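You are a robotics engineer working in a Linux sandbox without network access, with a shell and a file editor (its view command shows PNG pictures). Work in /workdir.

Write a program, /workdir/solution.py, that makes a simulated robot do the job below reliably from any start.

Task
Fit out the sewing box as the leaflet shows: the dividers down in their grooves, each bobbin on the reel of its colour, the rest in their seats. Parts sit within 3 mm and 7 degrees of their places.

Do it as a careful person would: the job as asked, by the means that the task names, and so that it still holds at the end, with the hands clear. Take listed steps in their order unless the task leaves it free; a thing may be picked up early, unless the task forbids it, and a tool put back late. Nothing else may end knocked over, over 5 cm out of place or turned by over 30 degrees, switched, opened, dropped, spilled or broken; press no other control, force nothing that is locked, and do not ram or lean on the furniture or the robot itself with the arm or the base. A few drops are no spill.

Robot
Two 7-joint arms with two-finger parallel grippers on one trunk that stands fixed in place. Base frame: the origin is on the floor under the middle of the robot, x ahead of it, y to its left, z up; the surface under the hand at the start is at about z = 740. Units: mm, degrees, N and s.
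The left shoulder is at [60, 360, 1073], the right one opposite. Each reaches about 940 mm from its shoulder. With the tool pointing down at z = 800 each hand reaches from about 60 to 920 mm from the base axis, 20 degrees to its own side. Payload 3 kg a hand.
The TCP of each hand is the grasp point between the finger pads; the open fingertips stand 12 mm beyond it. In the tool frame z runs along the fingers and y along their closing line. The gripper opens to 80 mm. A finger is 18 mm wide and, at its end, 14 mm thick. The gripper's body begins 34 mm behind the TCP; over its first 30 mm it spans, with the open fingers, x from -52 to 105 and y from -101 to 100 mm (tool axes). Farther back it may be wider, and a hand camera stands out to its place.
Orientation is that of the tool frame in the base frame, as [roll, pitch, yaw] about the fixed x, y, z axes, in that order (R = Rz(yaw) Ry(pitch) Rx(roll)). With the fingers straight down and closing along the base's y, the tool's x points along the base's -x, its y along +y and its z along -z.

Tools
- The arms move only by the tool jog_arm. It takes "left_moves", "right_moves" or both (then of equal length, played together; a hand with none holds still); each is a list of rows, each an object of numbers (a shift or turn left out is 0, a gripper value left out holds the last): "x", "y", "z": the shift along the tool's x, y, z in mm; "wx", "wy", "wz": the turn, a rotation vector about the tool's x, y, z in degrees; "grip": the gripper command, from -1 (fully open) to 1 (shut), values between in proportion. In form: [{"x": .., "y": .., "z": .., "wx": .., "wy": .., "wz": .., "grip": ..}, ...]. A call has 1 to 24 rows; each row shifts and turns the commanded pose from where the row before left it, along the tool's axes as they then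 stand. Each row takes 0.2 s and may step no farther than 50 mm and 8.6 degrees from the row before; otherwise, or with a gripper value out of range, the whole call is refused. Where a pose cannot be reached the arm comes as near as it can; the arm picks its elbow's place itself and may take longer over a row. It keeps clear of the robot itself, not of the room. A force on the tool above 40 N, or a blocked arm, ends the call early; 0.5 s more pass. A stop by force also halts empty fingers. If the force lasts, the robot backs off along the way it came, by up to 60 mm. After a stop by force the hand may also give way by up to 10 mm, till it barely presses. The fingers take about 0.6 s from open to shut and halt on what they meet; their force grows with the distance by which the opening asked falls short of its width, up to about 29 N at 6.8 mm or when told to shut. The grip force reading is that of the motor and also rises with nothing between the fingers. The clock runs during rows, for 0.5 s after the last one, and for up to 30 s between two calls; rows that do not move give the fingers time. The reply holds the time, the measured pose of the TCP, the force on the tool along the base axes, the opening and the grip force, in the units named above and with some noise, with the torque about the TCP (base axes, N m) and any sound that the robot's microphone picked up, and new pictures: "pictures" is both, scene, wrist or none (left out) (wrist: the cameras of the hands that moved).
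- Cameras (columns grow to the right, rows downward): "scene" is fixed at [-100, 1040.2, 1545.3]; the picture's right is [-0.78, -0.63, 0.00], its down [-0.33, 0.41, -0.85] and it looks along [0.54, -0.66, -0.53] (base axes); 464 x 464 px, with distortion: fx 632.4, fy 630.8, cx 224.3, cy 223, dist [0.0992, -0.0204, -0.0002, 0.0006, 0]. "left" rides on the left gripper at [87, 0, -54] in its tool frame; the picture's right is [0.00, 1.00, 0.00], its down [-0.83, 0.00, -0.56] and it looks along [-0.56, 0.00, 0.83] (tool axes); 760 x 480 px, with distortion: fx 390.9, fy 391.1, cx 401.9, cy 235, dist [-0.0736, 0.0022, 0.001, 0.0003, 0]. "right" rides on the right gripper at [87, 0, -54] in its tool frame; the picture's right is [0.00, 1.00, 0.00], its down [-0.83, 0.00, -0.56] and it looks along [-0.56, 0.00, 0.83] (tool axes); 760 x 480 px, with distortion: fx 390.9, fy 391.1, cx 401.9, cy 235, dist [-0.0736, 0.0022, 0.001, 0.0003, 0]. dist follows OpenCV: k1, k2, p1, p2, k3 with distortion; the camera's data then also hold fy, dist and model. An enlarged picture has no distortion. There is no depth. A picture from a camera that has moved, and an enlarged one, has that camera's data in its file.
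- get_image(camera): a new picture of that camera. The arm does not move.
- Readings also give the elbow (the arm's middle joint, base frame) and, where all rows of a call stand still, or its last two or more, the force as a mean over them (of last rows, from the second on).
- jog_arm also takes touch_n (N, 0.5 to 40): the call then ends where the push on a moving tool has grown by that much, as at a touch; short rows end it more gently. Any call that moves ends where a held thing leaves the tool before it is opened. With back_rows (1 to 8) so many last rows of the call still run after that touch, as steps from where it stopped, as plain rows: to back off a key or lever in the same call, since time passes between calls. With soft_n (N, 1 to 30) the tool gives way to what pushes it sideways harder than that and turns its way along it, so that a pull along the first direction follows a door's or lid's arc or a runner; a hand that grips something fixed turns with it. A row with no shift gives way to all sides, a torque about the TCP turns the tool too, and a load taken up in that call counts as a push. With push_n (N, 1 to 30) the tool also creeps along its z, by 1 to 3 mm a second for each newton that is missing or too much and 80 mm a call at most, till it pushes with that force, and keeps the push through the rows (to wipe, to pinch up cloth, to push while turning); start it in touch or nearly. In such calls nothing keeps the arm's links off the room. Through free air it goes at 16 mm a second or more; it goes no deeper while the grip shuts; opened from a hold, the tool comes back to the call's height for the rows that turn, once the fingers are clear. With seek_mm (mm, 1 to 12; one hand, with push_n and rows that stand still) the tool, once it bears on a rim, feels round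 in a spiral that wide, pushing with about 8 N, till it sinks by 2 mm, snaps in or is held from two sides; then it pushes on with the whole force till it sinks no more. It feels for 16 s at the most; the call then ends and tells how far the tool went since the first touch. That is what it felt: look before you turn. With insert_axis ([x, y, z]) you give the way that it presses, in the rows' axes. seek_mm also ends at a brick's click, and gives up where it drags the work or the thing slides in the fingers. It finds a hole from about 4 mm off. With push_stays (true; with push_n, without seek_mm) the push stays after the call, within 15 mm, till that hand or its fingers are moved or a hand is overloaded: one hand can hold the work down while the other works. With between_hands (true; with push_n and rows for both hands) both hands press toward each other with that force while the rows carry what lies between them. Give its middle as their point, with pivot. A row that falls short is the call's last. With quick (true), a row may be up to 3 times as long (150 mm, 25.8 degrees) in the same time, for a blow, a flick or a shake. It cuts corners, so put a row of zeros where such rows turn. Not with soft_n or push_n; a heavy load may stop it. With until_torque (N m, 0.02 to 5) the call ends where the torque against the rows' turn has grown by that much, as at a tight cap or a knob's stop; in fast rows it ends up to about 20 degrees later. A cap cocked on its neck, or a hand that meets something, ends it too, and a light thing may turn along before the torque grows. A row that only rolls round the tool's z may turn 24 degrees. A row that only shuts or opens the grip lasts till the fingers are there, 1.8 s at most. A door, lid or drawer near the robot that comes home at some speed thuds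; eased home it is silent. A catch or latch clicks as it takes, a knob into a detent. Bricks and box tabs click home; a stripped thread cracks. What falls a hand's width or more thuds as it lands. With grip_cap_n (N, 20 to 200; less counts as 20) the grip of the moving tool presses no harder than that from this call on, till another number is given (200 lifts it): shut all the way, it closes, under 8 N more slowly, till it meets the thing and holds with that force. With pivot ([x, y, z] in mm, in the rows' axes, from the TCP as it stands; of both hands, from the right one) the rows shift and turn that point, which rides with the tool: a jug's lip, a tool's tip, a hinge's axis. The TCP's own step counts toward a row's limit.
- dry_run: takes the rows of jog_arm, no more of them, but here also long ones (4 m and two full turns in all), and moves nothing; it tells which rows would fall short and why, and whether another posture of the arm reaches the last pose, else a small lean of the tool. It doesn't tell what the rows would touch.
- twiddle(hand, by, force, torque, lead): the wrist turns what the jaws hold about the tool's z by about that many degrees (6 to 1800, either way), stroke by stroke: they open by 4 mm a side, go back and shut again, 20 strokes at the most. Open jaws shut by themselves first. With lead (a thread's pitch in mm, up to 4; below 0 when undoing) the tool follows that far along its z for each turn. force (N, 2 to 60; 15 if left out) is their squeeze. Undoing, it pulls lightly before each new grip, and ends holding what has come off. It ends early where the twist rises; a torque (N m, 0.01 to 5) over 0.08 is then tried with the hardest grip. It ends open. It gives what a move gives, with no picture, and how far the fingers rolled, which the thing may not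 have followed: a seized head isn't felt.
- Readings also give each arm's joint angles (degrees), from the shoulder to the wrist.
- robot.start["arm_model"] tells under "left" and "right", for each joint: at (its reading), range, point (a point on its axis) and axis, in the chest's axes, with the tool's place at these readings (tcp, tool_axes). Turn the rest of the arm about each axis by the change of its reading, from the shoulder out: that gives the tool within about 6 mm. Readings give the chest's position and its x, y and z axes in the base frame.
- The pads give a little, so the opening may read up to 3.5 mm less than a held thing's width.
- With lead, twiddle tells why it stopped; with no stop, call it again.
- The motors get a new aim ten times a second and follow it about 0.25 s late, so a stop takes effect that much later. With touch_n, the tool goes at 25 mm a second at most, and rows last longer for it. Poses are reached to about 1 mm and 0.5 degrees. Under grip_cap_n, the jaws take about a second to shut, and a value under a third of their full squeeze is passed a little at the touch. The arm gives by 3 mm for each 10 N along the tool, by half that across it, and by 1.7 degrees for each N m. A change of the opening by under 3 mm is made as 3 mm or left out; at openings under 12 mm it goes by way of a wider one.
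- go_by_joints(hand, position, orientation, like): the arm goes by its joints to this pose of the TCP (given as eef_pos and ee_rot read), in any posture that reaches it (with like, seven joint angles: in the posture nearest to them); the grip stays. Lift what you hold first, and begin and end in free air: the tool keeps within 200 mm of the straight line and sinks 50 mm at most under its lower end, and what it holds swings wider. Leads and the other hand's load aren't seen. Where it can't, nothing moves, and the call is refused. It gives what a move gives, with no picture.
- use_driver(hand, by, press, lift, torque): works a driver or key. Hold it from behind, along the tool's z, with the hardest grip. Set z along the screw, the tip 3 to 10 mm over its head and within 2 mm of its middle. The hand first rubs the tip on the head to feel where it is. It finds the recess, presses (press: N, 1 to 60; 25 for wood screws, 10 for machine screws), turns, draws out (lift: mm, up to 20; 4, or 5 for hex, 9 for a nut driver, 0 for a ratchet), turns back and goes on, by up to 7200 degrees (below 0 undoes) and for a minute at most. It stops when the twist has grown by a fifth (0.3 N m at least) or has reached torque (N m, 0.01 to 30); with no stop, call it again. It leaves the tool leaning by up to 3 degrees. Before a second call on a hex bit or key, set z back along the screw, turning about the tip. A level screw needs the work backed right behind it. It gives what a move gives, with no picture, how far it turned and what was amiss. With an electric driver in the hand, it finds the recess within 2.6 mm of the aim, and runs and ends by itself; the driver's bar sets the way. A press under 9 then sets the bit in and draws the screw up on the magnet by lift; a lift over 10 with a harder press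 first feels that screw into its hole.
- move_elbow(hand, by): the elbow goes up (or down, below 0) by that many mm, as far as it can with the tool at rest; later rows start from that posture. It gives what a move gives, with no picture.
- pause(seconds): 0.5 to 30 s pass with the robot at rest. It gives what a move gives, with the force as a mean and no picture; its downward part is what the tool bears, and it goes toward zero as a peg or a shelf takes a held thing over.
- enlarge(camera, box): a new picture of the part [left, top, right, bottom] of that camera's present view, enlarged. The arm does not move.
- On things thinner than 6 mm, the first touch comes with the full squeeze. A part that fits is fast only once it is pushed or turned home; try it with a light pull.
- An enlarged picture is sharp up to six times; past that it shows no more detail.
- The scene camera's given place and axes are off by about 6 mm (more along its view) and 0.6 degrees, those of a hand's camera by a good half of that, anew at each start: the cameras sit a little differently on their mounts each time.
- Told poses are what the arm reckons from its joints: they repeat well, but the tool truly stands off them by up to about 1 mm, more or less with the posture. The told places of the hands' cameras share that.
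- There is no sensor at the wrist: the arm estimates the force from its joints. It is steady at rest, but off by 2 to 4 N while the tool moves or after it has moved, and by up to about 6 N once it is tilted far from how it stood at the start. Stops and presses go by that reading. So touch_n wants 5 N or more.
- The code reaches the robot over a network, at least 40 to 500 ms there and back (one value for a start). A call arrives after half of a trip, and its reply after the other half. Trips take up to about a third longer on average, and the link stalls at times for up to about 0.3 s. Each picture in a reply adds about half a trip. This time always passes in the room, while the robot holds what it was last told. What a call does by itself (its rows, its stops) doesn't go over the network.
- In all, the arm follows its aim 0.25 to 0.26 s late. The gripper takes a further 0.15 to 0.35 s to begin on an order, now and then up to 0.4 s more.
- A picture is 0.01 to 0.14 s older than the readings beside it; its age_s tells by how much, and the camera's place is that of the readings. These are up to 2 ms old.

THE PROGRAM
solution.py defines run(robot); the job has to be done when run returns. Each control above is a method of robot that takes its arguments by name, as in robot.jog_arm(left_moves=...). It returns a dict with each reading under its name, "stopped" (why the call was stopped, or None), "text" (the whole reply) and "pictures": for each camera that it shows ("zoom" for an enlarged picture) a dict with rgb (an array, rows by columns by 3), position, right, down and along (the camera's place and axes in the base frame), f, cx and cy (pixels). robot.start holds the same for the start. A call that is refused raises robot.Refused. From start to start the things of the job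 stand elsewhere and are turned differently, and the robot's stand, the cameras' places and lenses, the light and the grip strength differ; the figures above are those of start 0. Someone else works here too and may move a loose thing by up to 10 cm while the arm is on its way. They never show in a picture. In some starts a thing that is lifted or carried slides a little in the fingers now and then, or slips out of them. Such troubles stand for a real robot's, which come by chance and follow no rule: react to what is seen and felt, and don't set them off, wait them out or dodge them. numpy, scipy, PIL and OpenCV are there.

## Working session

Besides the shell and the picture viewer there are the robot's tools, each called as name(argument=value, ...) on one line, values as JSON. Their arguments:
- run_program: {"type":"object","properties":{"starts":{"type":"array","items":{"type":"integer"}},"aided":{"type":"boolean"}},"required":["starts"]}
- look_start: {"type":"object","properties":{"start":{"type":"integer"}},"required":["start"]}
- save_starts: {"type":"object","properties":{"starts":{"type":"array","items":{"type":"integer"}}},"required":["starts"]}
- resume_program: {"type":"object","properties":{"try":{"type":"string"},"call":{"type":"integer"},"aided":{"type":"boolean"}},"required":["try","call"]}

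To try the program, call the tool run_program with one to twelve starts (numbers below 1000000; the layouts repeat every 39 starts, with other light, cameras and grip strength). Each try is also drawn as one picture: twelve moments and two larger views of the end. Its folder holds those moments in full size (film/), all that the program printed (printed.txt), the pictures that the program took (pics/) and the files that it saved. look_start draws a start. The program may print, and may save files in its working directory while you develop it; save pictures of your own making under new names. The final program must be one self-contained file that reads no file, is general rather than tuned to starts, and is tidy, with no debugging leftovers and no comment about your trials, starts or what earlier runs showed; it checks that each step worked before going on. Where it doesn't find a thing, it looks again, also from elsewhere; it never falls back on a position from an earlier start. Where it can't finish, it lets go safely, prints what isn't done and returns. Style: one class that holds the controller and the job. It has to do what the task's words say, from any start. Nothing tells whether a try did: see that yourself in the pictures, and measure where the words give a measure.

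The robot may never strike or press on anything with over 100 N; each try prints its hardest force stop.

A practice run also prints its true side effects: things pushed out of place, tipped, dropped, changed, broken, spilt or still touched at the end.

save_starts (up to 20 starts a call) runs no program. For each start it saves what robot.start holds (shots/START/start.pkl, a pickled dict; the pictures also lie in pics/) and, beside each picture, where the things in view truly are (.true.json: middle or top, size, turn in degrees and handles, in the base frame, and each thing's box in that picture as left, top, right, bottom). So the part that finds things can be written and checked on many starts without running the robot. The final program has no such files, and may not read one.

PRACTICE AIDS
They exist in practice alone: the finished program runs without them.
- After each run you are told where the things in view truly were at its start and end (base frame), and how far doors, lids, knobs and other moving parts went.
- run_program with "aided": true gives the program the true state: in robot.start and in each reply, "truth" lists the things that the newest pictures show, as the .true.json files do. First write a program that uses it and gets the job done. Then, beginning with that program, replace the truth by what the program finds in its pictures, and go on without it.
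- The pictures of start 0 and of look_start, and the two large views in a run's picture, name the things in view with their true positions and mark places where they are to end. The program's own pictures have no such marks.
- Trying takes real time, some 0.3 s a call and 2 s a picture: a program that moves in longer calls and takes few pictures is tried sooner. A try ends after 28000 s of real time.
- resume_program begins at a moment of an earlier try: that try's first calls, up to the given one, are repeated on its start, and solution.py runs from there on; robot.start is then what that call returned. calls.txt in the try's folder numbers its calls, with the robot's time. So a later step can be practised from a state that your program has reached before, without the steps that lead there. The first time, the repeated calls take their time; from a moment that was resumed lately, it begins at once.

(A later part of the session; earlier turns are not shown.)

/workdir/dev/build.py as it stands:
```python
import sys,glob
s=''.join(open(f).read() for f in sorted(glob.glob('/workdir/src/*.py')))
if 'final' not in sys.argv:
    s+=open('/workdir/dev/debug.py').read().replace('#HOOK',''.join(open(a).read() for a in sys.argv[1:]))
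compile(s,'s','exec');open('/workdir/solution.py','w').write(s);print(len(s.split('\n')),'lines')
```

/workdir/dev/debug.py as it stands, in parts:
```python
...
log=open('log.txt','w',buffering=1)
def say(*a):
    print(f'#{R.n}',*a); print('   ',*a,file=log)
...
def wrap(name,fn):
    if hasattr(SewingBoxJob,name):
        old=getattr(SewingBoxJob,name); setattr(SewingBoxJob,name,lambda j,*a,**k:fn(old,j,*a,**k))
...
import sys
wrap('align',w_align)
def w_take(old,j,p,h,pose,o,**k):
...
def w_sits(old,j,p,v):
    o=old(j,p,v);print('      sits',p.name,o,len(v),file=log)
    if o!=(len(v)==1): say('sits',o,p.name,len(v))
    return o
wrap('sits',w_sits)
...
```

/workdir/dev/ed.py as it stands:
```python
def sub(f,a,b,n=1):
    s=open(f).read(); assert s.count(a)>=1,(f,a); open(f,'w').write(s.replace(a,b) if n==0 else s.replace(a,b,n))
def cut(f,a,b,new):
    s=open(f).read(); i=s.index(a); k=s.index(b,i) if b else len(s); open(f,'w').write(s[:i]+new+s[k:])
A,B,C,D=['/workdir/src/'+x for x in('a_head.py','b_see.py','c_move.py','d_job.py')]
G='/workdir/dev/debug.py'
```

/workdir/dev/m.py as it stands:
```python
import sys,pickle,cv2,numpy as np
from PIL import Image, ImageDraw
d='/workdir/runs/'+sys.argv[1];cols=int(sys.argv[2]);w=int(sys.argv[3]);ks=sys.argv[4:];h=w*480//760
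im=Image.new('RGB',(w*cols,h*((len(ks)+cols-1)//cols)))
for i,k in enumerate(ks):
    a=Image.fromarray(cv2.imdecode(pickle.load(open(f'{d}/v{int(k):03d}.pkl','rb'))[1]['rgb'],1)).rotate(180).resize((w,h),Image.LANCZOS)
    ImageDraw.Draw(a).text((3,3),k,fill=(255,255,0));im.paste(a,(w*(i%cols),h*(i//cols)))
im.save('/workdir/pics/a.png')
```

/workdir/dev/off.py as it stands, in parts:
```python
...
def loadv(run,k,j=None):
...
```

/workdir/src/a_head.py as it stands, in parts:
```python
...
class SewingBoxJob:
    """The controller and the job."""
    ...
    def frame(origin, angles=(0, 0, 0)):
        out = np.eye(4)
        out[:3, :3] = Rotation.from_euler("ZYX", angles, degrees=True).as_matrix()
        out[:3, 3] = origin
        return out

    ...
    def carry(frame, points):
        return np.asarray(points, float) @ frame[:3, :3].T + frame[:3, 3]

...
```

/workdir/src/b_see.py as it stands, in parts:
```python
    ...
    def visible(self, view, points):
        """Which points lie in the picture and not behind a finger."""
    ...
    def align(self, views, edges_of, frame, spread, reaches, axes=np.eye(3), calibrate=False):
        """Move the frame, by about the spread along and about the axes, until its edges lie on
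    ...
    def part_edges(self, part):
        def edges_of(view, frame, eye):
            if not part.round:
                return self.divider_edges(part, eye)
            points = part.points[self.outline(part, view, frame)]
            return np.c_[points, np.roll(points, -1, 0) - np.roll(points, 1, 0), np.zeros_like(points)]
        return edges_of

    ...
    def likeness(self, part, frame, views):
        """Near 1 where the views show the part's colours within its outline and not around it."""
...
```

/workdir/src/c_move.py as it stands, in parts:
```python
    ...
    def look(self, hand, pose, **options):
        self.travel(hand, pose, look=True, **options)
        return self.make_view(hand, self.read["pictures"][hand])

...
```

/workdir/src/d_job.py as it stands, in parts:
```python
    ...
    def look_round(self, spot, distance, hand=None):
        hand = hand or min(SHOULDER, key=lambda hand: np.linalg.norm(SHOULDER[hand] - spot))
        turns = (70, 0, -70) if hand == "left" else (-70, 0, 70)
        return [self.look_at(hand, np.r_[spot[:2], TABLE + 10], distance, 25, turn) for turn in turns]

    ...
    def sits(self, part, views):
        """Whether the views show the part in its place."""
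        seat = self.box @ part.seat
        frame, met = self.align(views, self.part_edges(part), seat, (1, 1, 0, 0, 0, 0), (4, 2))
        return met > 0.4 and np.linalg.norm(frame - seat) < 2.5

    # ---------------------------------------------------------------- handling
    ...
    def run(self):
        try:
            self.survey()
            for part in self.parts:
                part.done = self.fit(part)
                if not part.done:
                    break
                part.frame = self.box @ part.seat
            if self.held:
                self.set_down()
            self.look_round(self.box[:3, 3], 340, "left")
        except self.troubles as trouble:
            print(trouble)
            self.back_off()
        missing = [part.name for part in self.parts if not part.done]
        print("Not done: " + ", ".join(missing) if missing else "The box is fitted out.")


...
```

View /workdir/start0/pics/000_scene.png

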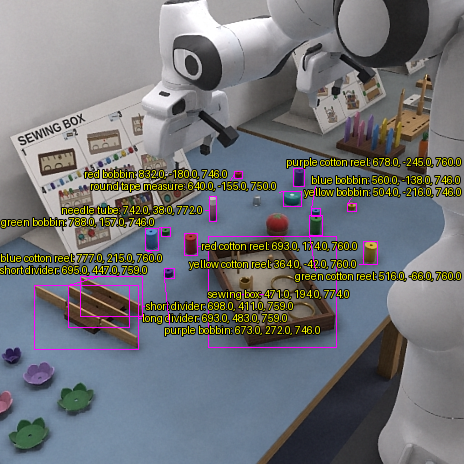

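```bash
cd /workdir/dev; cat off.py; cat > t23.py <<'EOF'
from off import *
import re,collections
D=collections.defaultdict(list)
def ev(j,p,vs,key):
    seat=j.box@p.seat
    f,met=j.align(vs,j.part_edges(p),seat,(1,1,0,0,0,0),(4,2))
    D[key].append((met,np.linalg.norm(f-seat),j.likeness(p,seat,vs),j.likeness(p,f,vs)))
for run in sys.argv[1:]:
    run=run.split('/')[-1];L=open(f'/workdir/runs/{run}/log.txt').read().split('\n')
    last=None
    for l in L:
        m=re.match(r'#(\d+) t',l)
        if m: last=int(m.group(1))
        m=re.match(r'\s+sits (.*) (True|False) 1',l)
        if m:
            j,v=loadv(run,last)
            for p in j.parts:
                kind=p.name.split()[-1] if p.round else p.name
                if p.name==m.group(1): ev(j,p,[v],(kind,'close',True))
                elif not p.done and j.visible(v,j.carry(j.box@p.seat,p.hull)).mean()>.6 and np.linalg.norm((j.box@p.seat-v.tool)[:2,3])<100: ev(j,p,[v],(kind,'close',False))
    for n,k in re.findall(r'ROUND (.*) (\d+)','\n'.join(L)):
        ks=sorted(x for x in(int(f[-7:-4]) for f in glob.glob(f'/workdir/runs/{run}/v*.pkl')) if x>int(k))[:3]
        j,v=loadv(run,ks[0]);vs=[v]+[loadv(run,q,j)[1] for q in ks[1:]]
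        for p in j.parts:
            seat=j.box@p.seat
            if np.mean([j.visible(v,j.carry(seat,p.hull)).mean() for v in vs])<.6: continue
            ev(j,p,vs,(p.name.split()[-1] if p.round else p.name,'round',p.done))
np.set_printoptions(precision=2,suppress=True)
for k in sorted(D):
    a=np.array(D[k]);r=lambda x:np.percentile(x,[0,100]);print(k,len(a),'met',r(a[:,0]),'shift',r(a[:,1]),'like',r(a[:,3]),'sum',r(a[:,0]+a[:,3]))
EOF
python3 t23.py 024_start2 026_start12
```

```text
import sys,glob,pickle,time,numpy as np,cv2
np.set_printoptions(precision=2,suppress=True,linewidth=200)
src=''.join(open(f).read() for f in sorted(glob.glob('/workdir/src/*.py')))
S={};exec(compile(src,'core','exec'),S);globals().update({k:v for k,v in S.items() if not k.startswith('__')})
allt=pickle.load(open('/workdir/allt.pkl','rb'))
def job(s):
    return SewingBoxJob(SimpleNamespace(Refused=KeyError,start=pickle.load(open(f'/workdir/shots/{s%39}/start.pkl','rb'))))
def view8(j,s,k):
    h,p,r=pickle.load(open(f'/workdir/runs/008_start{s}/p{k:02d}.pkl','rb'));j.read.update(r);return j.make_view(h,p)
PAL=np.array([(90,120,150),(220,220,210),(200,160,100),(90,50,30),(230,30,30),(240,120,190),(110,40,200),(40,160,255),(0,190,170),(40,170,40),(250,230,0)],np.uint8)
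from PIL import Image, ImageDraw
def loadv(run,k,j=None):
    h,p,r,st=pickle.load(open(f'/workdir/runs/{run}/v{k:03d}.pkl','rb'));p['rgb']=cv2.imdecode(p['rgb'],1)
    if j is None:
        j=job(0)
        for a in('aim','mount','told_mount','table_colour','box'): setattr(j,a,st[a])
        for q in j.parts: q.frame,q.done=st['parts'][q.name]
        j.P={q.name:q for q in j.parts}
        if st['held']: j.held=SimpleNamespace(part=j.P[st['held'][0]],grasp=st['held'][1])
        ss=sorted(glob.glob(f'/workdir/runs/{run}/s*.pkl'))
        ss=[s for s in ss if 'solution' not in s]
        if ss: _,j.table,j.room,j.clutter=pickle.load(open(ss[0],'rb'))
    j.read.update(r);v=j.make_view(h,p);v.rgb=p['rgb'];return j,v
def over(j,v,pts,size=500,centre=None,half=None,extra=()):
    """crop round the points, with them drawn"""
    u=j.project(v,pts)[j.visible(v,pts)]
    c=(u.min(0)+u.max(0))/2 if centre is None else np.array(centre,float);half=half or (u.max(0)-u.min(0)).max()/2+15
    k=size/2/half;A=np.array([[-k,0,size/2+k*c[0]],[0,-k,size/2+k*c[1]]]);im=cv2.warpAffine(v.rgb,A,(size,size),flags=cv2.INTER_CUBIC)
    for P,col in((pts,(255,255,0)),*extra):
        for q in j.project(v,P)[j.visible(v,P)]@A[:,:2].T+A[:,2]: cv2.circle(im,(int(q[0]*16),int(q[1]*16)),20,col,-1,cv2.LINE_AA,4)
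    return im
def sheet(ims,cols):
    ims=list(ims)+[ims[0]*0]*(-len(ims)%cols)
    Image.fromarray(np.vstack([np.hstack(ims[i:i+cols]) for i in range(0,len(ims),cols)])).save('/workdir/pics/a.png')
def epts(j,p,v,f): return j.carry(f,j.part_edges(p)(v,f,j.carry(np.linalg.inv(f),j.camera(v)[:3,3]))[:,:3])
def dif(a,b,ax=np.eye(3)): return np.r_[ax.T@(b-a)[:3,3],ax.T@Rotation.from_matrix(b[:3,:3]@a[:3,:3].T).as_rotvec(degrees=True)]
('bobbin', 'close', False) 37 met [0.07 0.37] shift [0.04 1.37] like [-0.03  0.31] sum [0.13 0.59]
('bobbin', 'close', True) 10 met [0.65 0.83] shift [0.42 0.96] like [0.3 0.4] sum [0.95 1.22]
('bobbin', 'round', False) 22 met [0.16 0.42] shift [0.19 3.06] like [0.   0.38] sum [0.17 0.77]
('bobbin', 'round', True) 23 met [0.53 0.84] shift [0.33 1.04] like [0.27 0.53] sum [0.99 1.36]
('first short divider', 'close', False) 2 met [0.18 0.2 ] shift [0.47 0.98] like [0.02 0.11] sum [0.22 0.29]
('first short divider', 'close', True) 2 met [0.71 0.93] shift [0.43 0.59] like [0.47 0.63] sum [1.34 1.4 ]
('first short divider', 'round', False) 1 met [0.3 0.3] shift [0.32 0.32] like [0.03 0.03] sum [0.32 0.32]
('first short divider', 'round', True) 8 met [0.67 0.78] shift [0.11 0.51] like [0.66 0.83] sum [1.34 1.6 ]
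('long divider', 'close', True) 2 met [0.75 1.  ] shift [0.37 0.49] like [0.72 0.83] sum [1.58 1.72]
('long divider', 'round', True) 9 met [0.72 0.91] shift [0.15 0.57] like [0.8  0.91] sum [1.52 1.76]
('measure', 'close', False) 12 met [0.3  0.62] shift [0.04 1.27] like [0. 0.] sum [0.3  0.62]
('measure', 'close', True) 2 met [0.5  0.65] shift [0.55 0.61] like [0.78 0.83] sum [1.28 1.48]
('measure', 'round', False) 9 met [0.36 0.5 ] shift [0.74 2.59] like [0. 0.] sum [0.36 0.5 ]
('pincushion', 'close', False) 11 met [0.2  0.35] shift [0.07 1.08] like [-0.31  0.  ] sum [-0.09  0.28]
('pincushion', 'close', True) 2 met [0.43 0.67] shift [0.49 0.65] like [0.49 0.53] sum [0.93 1.19]
('pincushion', 'round', False) 8 met [0.31 0.41] shift [0.28 1.72] like [-0.28 -0.17] sum [0.06 0.2 ]
('pincushion', 'round', True) 1 met [0.75 0.75] shift [0.73 0.73] like [0.46 0.46] sum [1.21 1.21]
('reel', 'close', False) 13 met [0.12 0.32] shift [0.19 1.23] like [0. 0.] sum [0.12 0.32]
('reel', 'close', True) 10 met [0.7  0.97] shift [0.44 1.03] like [0.65 0.91] sum [1.43 1.86]
('reel', 'round', False) 12 met [0.17 0.3 ] shift [0.18 1.88] like [0. 0.] sum [0.17 0.3 ]
('reel', 'round', True) 33 met [0.54 0.94] shift [0.47 1.36] like [0.49 0.93] sum [1.09 1.83]
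('second short divider', 'close', False) 4 met [0.1  0.23] shift [0.22 1.02] like [0.02 0.09] sum [0.17 0.31]
('second short divider', 'close', True) 2 met [0.69 0.9 ] shift [0.13 0.45] like [0.44 0.58] sum [1.27 1.34]
('second short divider', 'round', False) 1 met [0.28 0.28] shift [0.6 0.6] like [0.02 0.02] sum [0.3 0.3]
('second short divider', 'round', True) 8 met [0.6 0.8] shift [0.14 0.63] like [0.68 0.85] sum [1.3  1.62]
('thimble', 'close', False) 9 met [0.13 0.37] shift [0.27 1.42] like [-0.21  0.13] sum [-0.06  0.39]
('thimble', 'close', True) 2 met [1. 1.] shift [0.42 1.01] like [0. 0.] sum [1. 1.]
('thimble', 'round', False) 6 met [0.23 0.34] shift [0.38 2.08] like [-0.38 -0.26] sum [-0.12  0.07]
('thimble', 'round', True) 3 met [0.88 1.  ] shift [0.16 0.43] like [0. 0.] sum [0.88 1.  ]
('tube', 'close', False) 15 met [0.08 0.47] shift [0.08 1.91] like [-0.1  0.2] sum [0.15 0.67]
('tube', 'close', True) 2 met [0.63 0.7 ] shift [0.3  1.09] like [0.38 0.59] sum [1.08 1.22]
('tube', 'round', False) 7 met [0.23 0.34] shift [0.2  0.59] like [-0.03  0.14] sum [0.29 0.45]
('tube', 'round', True) 2 met [0.62 0.67] shift [0.38 0.52] like [0.31 0.35] sum [0.93 1.02]
```

```bash
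cd /workdir; PYTHONPATH=dev python3 - <<'EOF'
from ed import *
sub(D,'''        """Whether the views show the part in its place."""
''','''        """Whether the views show the part's outline and colours in its place."""
''')
sub(D,'''        return met > 0.4 and np.linalg.norm(frame - seat) < 2.5
''','''        return met + self.likeness(part, frame, views) > 0.8 and np.linalg.norm(frame - seat) < 2.5

    def inspect(self):
        """Look the box over once more; what isn't seen in its place gets a closer look."""
        views = self.look_round(self.box[:3, 3], 340, "left")
        for part in self.parts:
            if part.done and not self.sits(part, views):
                part.done = self.sits(part, self.look_round(part.frame[:3, 3], 290))
''')
sub(D,'''            self.look_round(self.box[:3, 3], 340, "left")
        except''','''            self.inspect()
        except''')
sub(G,'''    o=old(j,p,v);print('      sits',p.name,o,len(v),file=log)
    if o!=(len(v)==1): say('sits',o,p.name,len(v))
''','''    o=old(j,p,v);s=j.box@p.seat;f,met=ALIGN(j,v,j.part_edges(p),s,(1,1,0,0,0,0),(4,2));who=sys._getframe(2).f_code.co_name
    print('      sits',p.name,o,len(v),who,'|',round(met,2),round(j.likeness(p,f,v),2),round(np.linalg.norm(f-s),2),file=log)
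    if o==(who=='find_again'): say('sits',o,p.name,who)
''')
sub(G,"wrap('align',w_align)","ALIGN=SewingBoxJob.align;wrap('align',w_align)")
EOF
python3 dev/build.py
```

```text
1478 lines
```

run_program(starts=[17], aided=true)

```text
start 17: the program ran to its end; ended at 626 s after 234 calls; force stops 0; side effects: none; picture: runs/027_start17/film.png
truly, at the start (base frame, mm): sewing box middle [619.0, 121.0, 774.0], turned 176.0 degrees; long divider middle [635.0, 378.0, 759.0], turned -28.0 degrees; short divider middle [618.0, 346.0, 759.0], turned -28.0 degrees; short divider middle [602.0, 314.0, 759.0], turned -28.0 degrees; red cotton reel middle [734.0, -396.0, 760.0], turned -171.0 degrees; red bobbin middle [722.0, -110.0, 746.0], turned -20.0 degrees; yellow cotton reel middle [524.0, -325.0, 760.0], turned 177.0 degrees; yellow bobbin middle [491.0, -161.0, 746.0], turned -100.0 degrees; green cotton reel middle [365.0, -153.0, 760.0], turned -34.0 degrees; green bobbin middle [434.0, -23.0, 746.0], turned 82.0 degrees; blue cotton reel middle [584.0, -8.0, 760.0], turned -177.0 degrees; blue bobbin middle [776.0, -5.0, 746.0], turned 47.0 degrees; purple cotton reel middle [653.0, -153.0, 760.0], turned -21.0 degrees; purple bobbin middle [798.0, -117.0, 746.0], turned -95.0 degrees; needle tube middle [562.0, -167.0, 772.0], turned -107.0 degrees; round tape measure middle [928.0, -189.0, 750.0], turned 2.0 degrees
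truly, at the end (base frame, mm): sewing box middle [619.0, 121.0, 774.0], turned 176.0 degrees; long divider middle [619.0, 121.0, 765.0], turned -4.0 degrees; short divider middle [664.0, 117.0, 765.0], turned -94.0 degrees; short divider middle [574.0, 124.0, 765.0], turned -94.0 degrees; red cotton reel middle [726.0, 74.0, 772.0], turned -155.0 degrees; red bobbin middle [726.0, 73.0, 798.0], turned -9.0 degrees; yellow cotton reel middle [684.0, 76.0, 772.0], turned -172.0 degrees; yellow bobbin middle [685.0, 75.0, 798.0], turned -73.0 degrees; green cotton reel middle [637.0, 79.0, 772.0], turned 2.0 degrees; green bobbin middle [637.0, 79.0, 798.0], turned 108.0 degrees; blue cotton reel middle [549.0, 85.0, 772.0], turned -146.0 degrees; blue bobbin middle [549.0, 85.0, 798.0], turned -157.0 degrees; purple cotton reel middle [508.0, 89.0, 772.0], turned 0.0 degrees; purple bobbin middle [508.0, 89.0, 798.0], turned -69.0 degrees; needle tube middle [596.0, 82.0, 784.0], turned -86.0 degrees; round tape measure middle [710.0, 154.0, 762.0], turned -82.0 degrees
#18 survey [619.73 121.67 739.7    0.     0.   176.17] []
yellow bobbin: the fingers did not get hold of it
#212 set_down
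The box is fitted out.
#234 end 625.9 cpu 34
```

View /workdir/runs/027_start17/film.png

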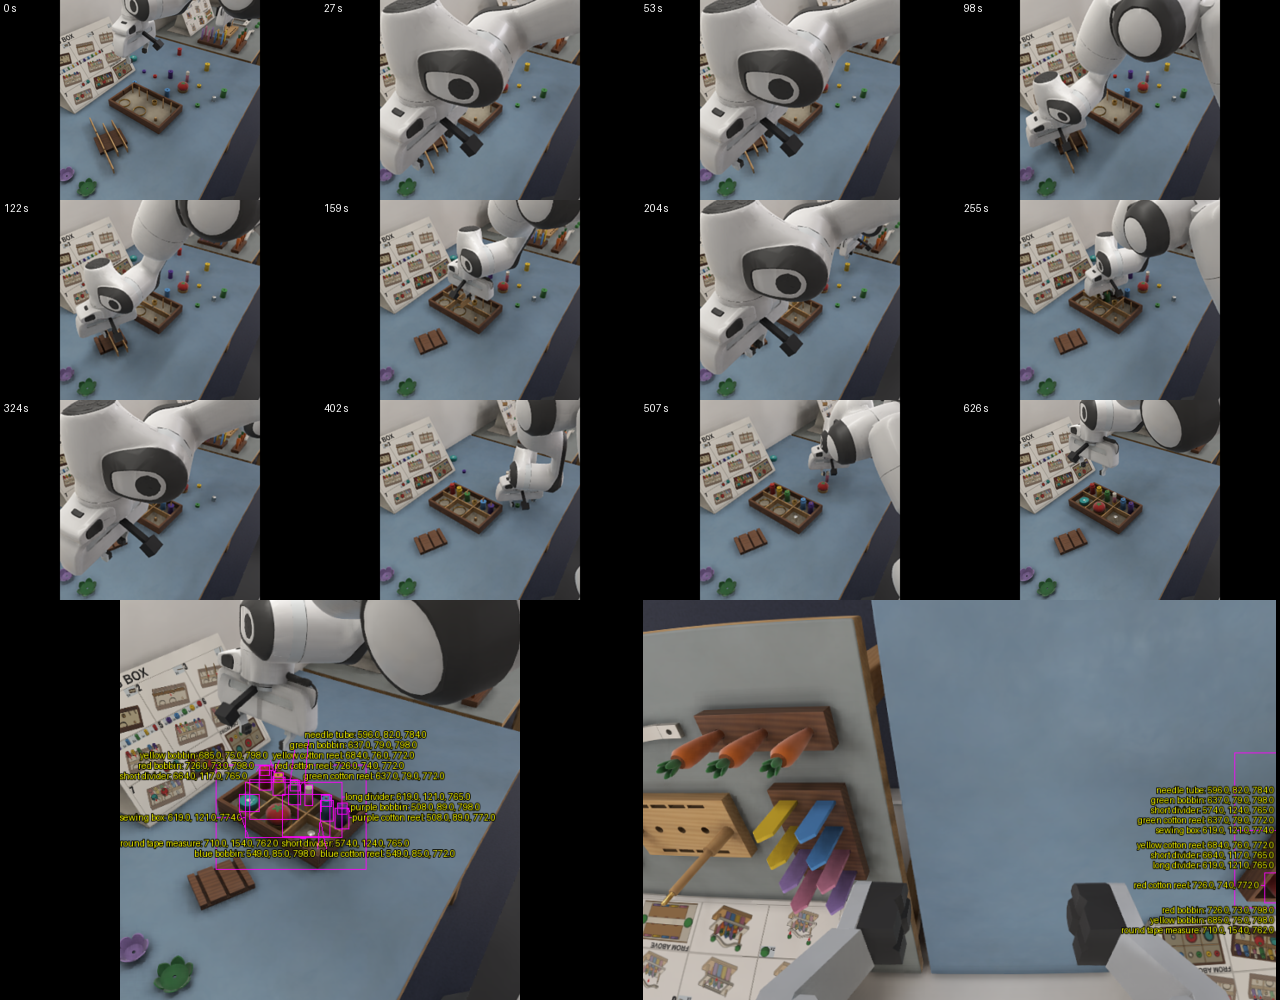

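```bash
cd /workdir; grep -n "sits" runs/027_start17/log.txt | awk '{$1="";print}' | cut -c1-80; sed -n '/===== yellow bobbin/,/===== green bobbin/p' runs/027_start17/log.txt | cut -c1-220; ls runs/027_start17 runs/027_start17/film| head -30 | tr '\n' ' '
```

```text
 align sits [ 0.47 -0.55 0. 0. 0. 0. ] 1.0
 sits long divider True 1 fit | 1.0 0.69 0.72
 align sits [ 0.05 -0.21 0. 0. 0. 0. ] 0.91
 sits first short divider True 1 fit | 0.91 0.53 0.22
 align sits [-0.35 -0.32 0. 0. 0. 0. ] 0.88
 sits second short divider True 1 fit | 0.88 0.55 0.47
 align sits [0.56 0.31 0. 0. 0. 0. ] 0.92
 sits red reel True 1 fit | 0.92 0.9 0.64
 align sits [-0.46 -0.37 0. 0. 0. 0. ] 0.75
 sits yellow reel True 1 fit | 0.75 0.81 0.59
 align sits [ 0.65 -0.52 0. 0. 0. 0. ] 0.87
 sits green reel True 1 fit | 0.87 0.91 0.83
 align sits [ 0. -0.39 0. 0. 0. 0. ] 0.92
 sits blue reel True 1 fit | 0.92 0.75 0.39
 align sits [-0.05 0.29 0. 0. 0. 0. ] 0.68
 sits purple reel True 1 fit | 0.68 0.79 0.3
 align sits [0.59 0.04 0. 0. 0. 0. ] 0.55
 sits red bobbin True 1 fit | 0.55 0.37 0.59
 align sits [-0.87 -0.76 0. 0. 0. 0. ] 0.0
 sits yellow bobbin False 3 find_again | 0.0 0.0 1.15
 align sits [ 0.43 -0.88 0. 0. 0. 0. ] 0.8
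 sits yellow bobbin True 1 fit | 0.8 0.41 0.98
 align sits [ 0.43 -0.33 0. 0. 0. 0. ] 0.65
 sits green bobbin True 1 fit | 0.65 0.4 0.54
 align sits [ 0.41 -0.23 0. 0. 0. 0. ] 0.78
 sits blue bobbin True 1 fit | 0.78 0.34 0.47
 align sits [0.45 0.73 0. 0. 0. 0. ] 0.62
 sits purple bobbin True 1 fit | 0.62 0.37 0.86
 align sits [ 0.45 -0.34 0. 0. 0. 0. ] 1.0
 sits thimble True 1 fit | 1.0 0.0 0.56
 align sits [-0.35 0.25 0. 0. 0. 0. ] 0.77
 sits needle tube True 1 fit | 0.77 0.41 0.43
 align sits [-0.29 0.54 0. 0. 0. 0. ] 0.53
 sits pincushion True 1 fit | 0.53 0.39 0.62
 align sits [-0. 0.32 0. 0. 0. 0. ] 0.7
 sits tape measure True 1 fit | 0.7 0.8 0.32
 align sits [-0.47 -0.48 0. 0. 0. 0. ] 0.88
 sits long divider True 3 inspect | 0.88 0.88 0.67
 align sits [-0.71 -0.42 0. 0. 0. 0. ] 0.8
 sits first short divider True 3 inspect | 0.8 0.75 0.82
 align sits [-0.88 -0.15 0. 0. 0. 0. ] 0.72
 sits second short divider True 3 inspect | 0.72 0.83 0.89
 align sits [0.52 0.12 0. 0. 0. 0. ] 0.71
 sits red reel True 3 inspect | 0.71 0.64 0.53
 align sits [-0.49 -0.47 0. 0. 0. 0. ] 0.62
 sits yellow reel True 3 inspect | 0.62 0.67 0.68
 align sits [ 0.09 -0.76 0. 0. 0. 0. ] 0.73
 sits green reel True 3 inspect | 0.73 0.83 0.77
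 align sits [-0.2 -0.9 0. 0. 0. 0. ] 0.79
 sits blue reel True 3 inspect | 0.79 0.56 0.92
 align sits [-0.24 0.19 0. 0. 0. 0. ] 0.83
 sits purple reel True 3 inspect | 0.83 0.83 0.3
 align sits [0.21 0.03 0. 0. 0. 0. ] 0.77
 sits red bobbin True 3 inspect | 0.77 0.46 0.21
 align sits [-0.06 -0.76 0. 0. 0. 0. ] 0.69
 sits yellow bobbin True 3 inspect | 0.69 0.53 0.76
 align sits [ 0.28 -0.55 0. 0. 0. 0. ] 0.84
 sits green bobbin True 3 inspect | 0.84 0.48 0.62
 align sits [ 0.26 -0.68 0. 0. 0. 0. ] 0.7
 sits blue bobbin True 3 inspect | 0.7 0.4 0.73
 align sits [0.27 0.05 0. 0. 0. 0. ] 0.6
 sits purple bobbin True 3 inspect | 0.6 0.44 0.27
 align sits [ 0.22 -0.98 0. 0. 0. 0. ] 1.0
 sits thimble True 3 inspect | 1.0 0.0 1.0
 align sits [ 0.09 -0.15 0. 0. 0. 0. ] 0.63
 sits needle tube True 3 inspect | 0.63 0.31 0.18
 align sits [-0.66 0.47 0. 0. 0. 0. ] 0.69
 sits pincushion True 3 inspect | 0.69 0.43 0.81
 align sits [-0.86 0.24 0. 0. 0. 0. ] 0.68
 sits tape measure True 3 inspect | 0.68 0.83 0.89
===== yellow bobbin 115
#116 t332.4 r n24  p[402.4, -421.1, 1050.3] r[179.8, -0.3, -179.8] F[1.6, -1.6, -1.7] T[0.2, 0.23, 0.03] w26.4  
#117 t337.9 l n24  p[491.6, -161.1, 831.8] r[-179.9, 0.0, 170.3] F[-0.4, -0.9, -0.2] T[-0.03, -0.04, 0.01] w35.8  
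#118 t339.1 l n3  p[491.8, -161.3, 814.7] r[-179.9, 0.0, 170.3] F[2.1, -1.0, 0.8] T[-0.01, 0.23, 0.09] w35.8  
      align pinpoint [-0.47 -0.08  0.    0.    0.    0.  ] 0.98
      take yellow bobbin left [ 491.45 -160.29  754.5   -10.     -0.      0.  ] 35.0
#119 t340.1 l n2  p[492.2, -160.3, 799.4] r[-179.9, 0.0, 169.8] F[-0.4, -0.8, 0.1] T[0.07, -0.03, -0.07] w35.8  
#120 t343.5 l n14 {'touch_n': 8} p[491.7, -160.2, 754.9] r[-179.9, 0.0, 169.8] F[0.6, 2.1, 1.0] T[-0.33, 0.01, 0.02] w35.8  
#121 t344.6 l n1  p[491.7, -160.2, 754.9] r[-179.9, 0.0, 169.8] F[0.6, 2.2, 0.9] T[-0.34, 0.01, 0.02] w0.0  
#122 t345.8 l n1  p[491.6, -160.2, 754.9] r[-179.9, 0.0, 169.8] F[0.6, 2.0, 0.8] T[-0.33, 0.01, 0.02] w12.0  
#123 t347.1 l n4  p[491.1, -160.4, 824.1] r[-179.9, 0.0, 169.8] F[-1.5, 0.7, -2.2] T[0.01, -0.05, -0.07] w12.0  
#124 t352.6 l n24  p[398.7, 519.3, 1051.7] r[-180.0, -0.1, -179.9] F[0.8, 0.2, 0.1] T[0.05, -0.07, 0.13] w12.0  
#125 t353.7 l n3  p[400.5, 520.7, 1050.6] r[179.9, -0.1, -179.9] F[0.4, 0.3, 0.9] T[0.03, -0.07, 0.12] w12.0  
#126 t358.1 r n16  p[444.3, -105.9, 993.1] r[-179.7, -9.4, 135.0] F[-0.1, -2.0, -2.3] T[0.22, -0.04, 0.06] w79.6  
#127 t361.8 r n15  p[425.0, -186.9, 992.6] r[179.8, -9.5, -155.0] F[0.0, 0.0, -0.9] T[0.05, 0.17, 0.1] w79.6  
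#128 t365.4 r n15  p[493.6, -232.2, 992.6] r[-179.8, -9.6, -85.1] F[0.3, -1.1, -2.8] T[-0.01, -0.06, 0.24] w79.6  
      align sits [-0.87 -0.76  0.    0.    0.    0.  ] 0.0
      sits yellow bobbin False 3 find_again | 0.0 0.0 1.15
    found yellow bobbin [485. -87. 746.] tilt 0 true [485.0, -88.0, 746.0] 0
#129 t370.4 r n19  p[400.3, -420.0, 1049.7] r[180.0, 0.3, 179.9] F[1.4, 0.5, -1.6] T[0.07, 0.29, -0.01] w79.6  
#130 t376.2 l n24  p[484.8, -87.4, 813.3] r[179.7, 0.1, 140.0] F[0.9, 0.7, 0.8] T[-0.13, 0.11, 0.0] w35.0  
#131 t376.9 l n1  p[485.0, -86.9, 813.4] r[179.7, 0.1, 140.0] F[0.9, 0.7, 0.8] T[-0.13, 0.11, 0.0] w35.0  
      align pinpoint [ 0.  -0.3  0.   0.   0.   0. ] 0.98
      take yellow bobbin left [485.3  -86.74 754.5  -40.    -0.     0.  ] 35.0
#132 t378.0 l n2  p[485.7, -86.7, 798.6] r[179.7, 0.1, 140.0] F[0.0, 0.6, 2.2] T[-0.11, 0.04, 0.09] w35.0  
#133 t381.3 l n14 {'touch_n': 8} p[485.1, -86.9, 754.8] r[-179.8, -0.1, 140.0] F[0.2, 0.3, 1.9] T[-0.04, 0.01, 0.01] w35.0  
#134 t382.5 l n1  p[485.1, -86.8, 754.7] r[-179.8, -0.1, 140.0] F[0.2, 0.3, 2.0] T[-0.04, 0.01, 0.0] w19.6  
#135 t383.4 l n2  p[485.9, -86.6, 799.9] r[-180.0, -0.1, 139.9] F[0.3, 0.4, -0.8] T[-0.17, 0.13, -0.02] w19.6  
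#136 t386.9 l n14  p[684.7, 76.2, 836.6] r[179.8, 0.1, 155.8] F[-1.2, -1.5, -0.2] T[0.07, -0.08, 0.0] w19.6  
      true [-0.62 -0.99 -0.25] 0
      align check_held [ 0.    0.06  0.24 -0.01  0.06 -0.  ] 1.0
      fit True [ 0.    0.06  0.24 -0.01  0.06 -0.  ]
      align check_box [0.12 0.18 0.   0.   0.   0.24] 0.81
#137 t388.0 l n2  p[684.4, 76.7, 826.0] r[179.8, 0.1, 155.8] F[0.2, 0.9, 1.0] T[-0.09, 0.1, 0.09] w19.6  
#138 t391.6 l n14 {'touch_n': 7} p[684.3, 76.7, 806.6] r[179.8, 0.0, 155.8] F[0.6, 1.2, 0.7] T[-0.15, 0.14, 0.06] w19.6 row 14 (left hand): touch 
      insert True from [  -0.12    0.55   19.36   -0.32   -0.15 -160.39] to [   0.01    0.54   -0.04   -0.19   -0.22 -160.39]
#139 t392.8 l n1  p[684.3, 76.7, 806.6] r[179.8, 0.0, 155.8] F[0.5, 1.1, 0.5] T[-0.14, 0.12, 0.06] w26.6  
#140 t394.0 l n3  p[684.6, 76.8, 866.3] r[179.8, 0.1, 155.8] F[1.3, 2.2, -1.2] T[-0.28, 0.02, -0.14] w26.6  
      align sits [ 0.43 -0.88  0.    0.    0.    0.  ] 0.8
      sits yellow bobbin True 1 fit | 0.8 0.41 0.98
===== green bobbin 140
runs/027_start17: calls.txt film film.png log.txt pics printed.txt s018.pkl s029.pkl s040.pkl s051.pkl s062.pkl s072.pkl s084.pkl s094.pkl s104.pkl s115.pkl s140.pkl s150.pkl s162.pkl s173.pkl s185.pkl s195.pkl s205.pkl solution.py v002.pkl v003.pkl v004.pkl v005.pkl v007.pkl 
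```

```bash
cd /workdir; ls runs/027_start17/v*.pkl | tail -3; python3 dev/m.py 027_start17 2 700 232 233 && echo ok
```

```text
runs/027_start17/v232.pkl
runs/027_start17/v233.pkl
runs/027_start17/v234.pkl
ok
```

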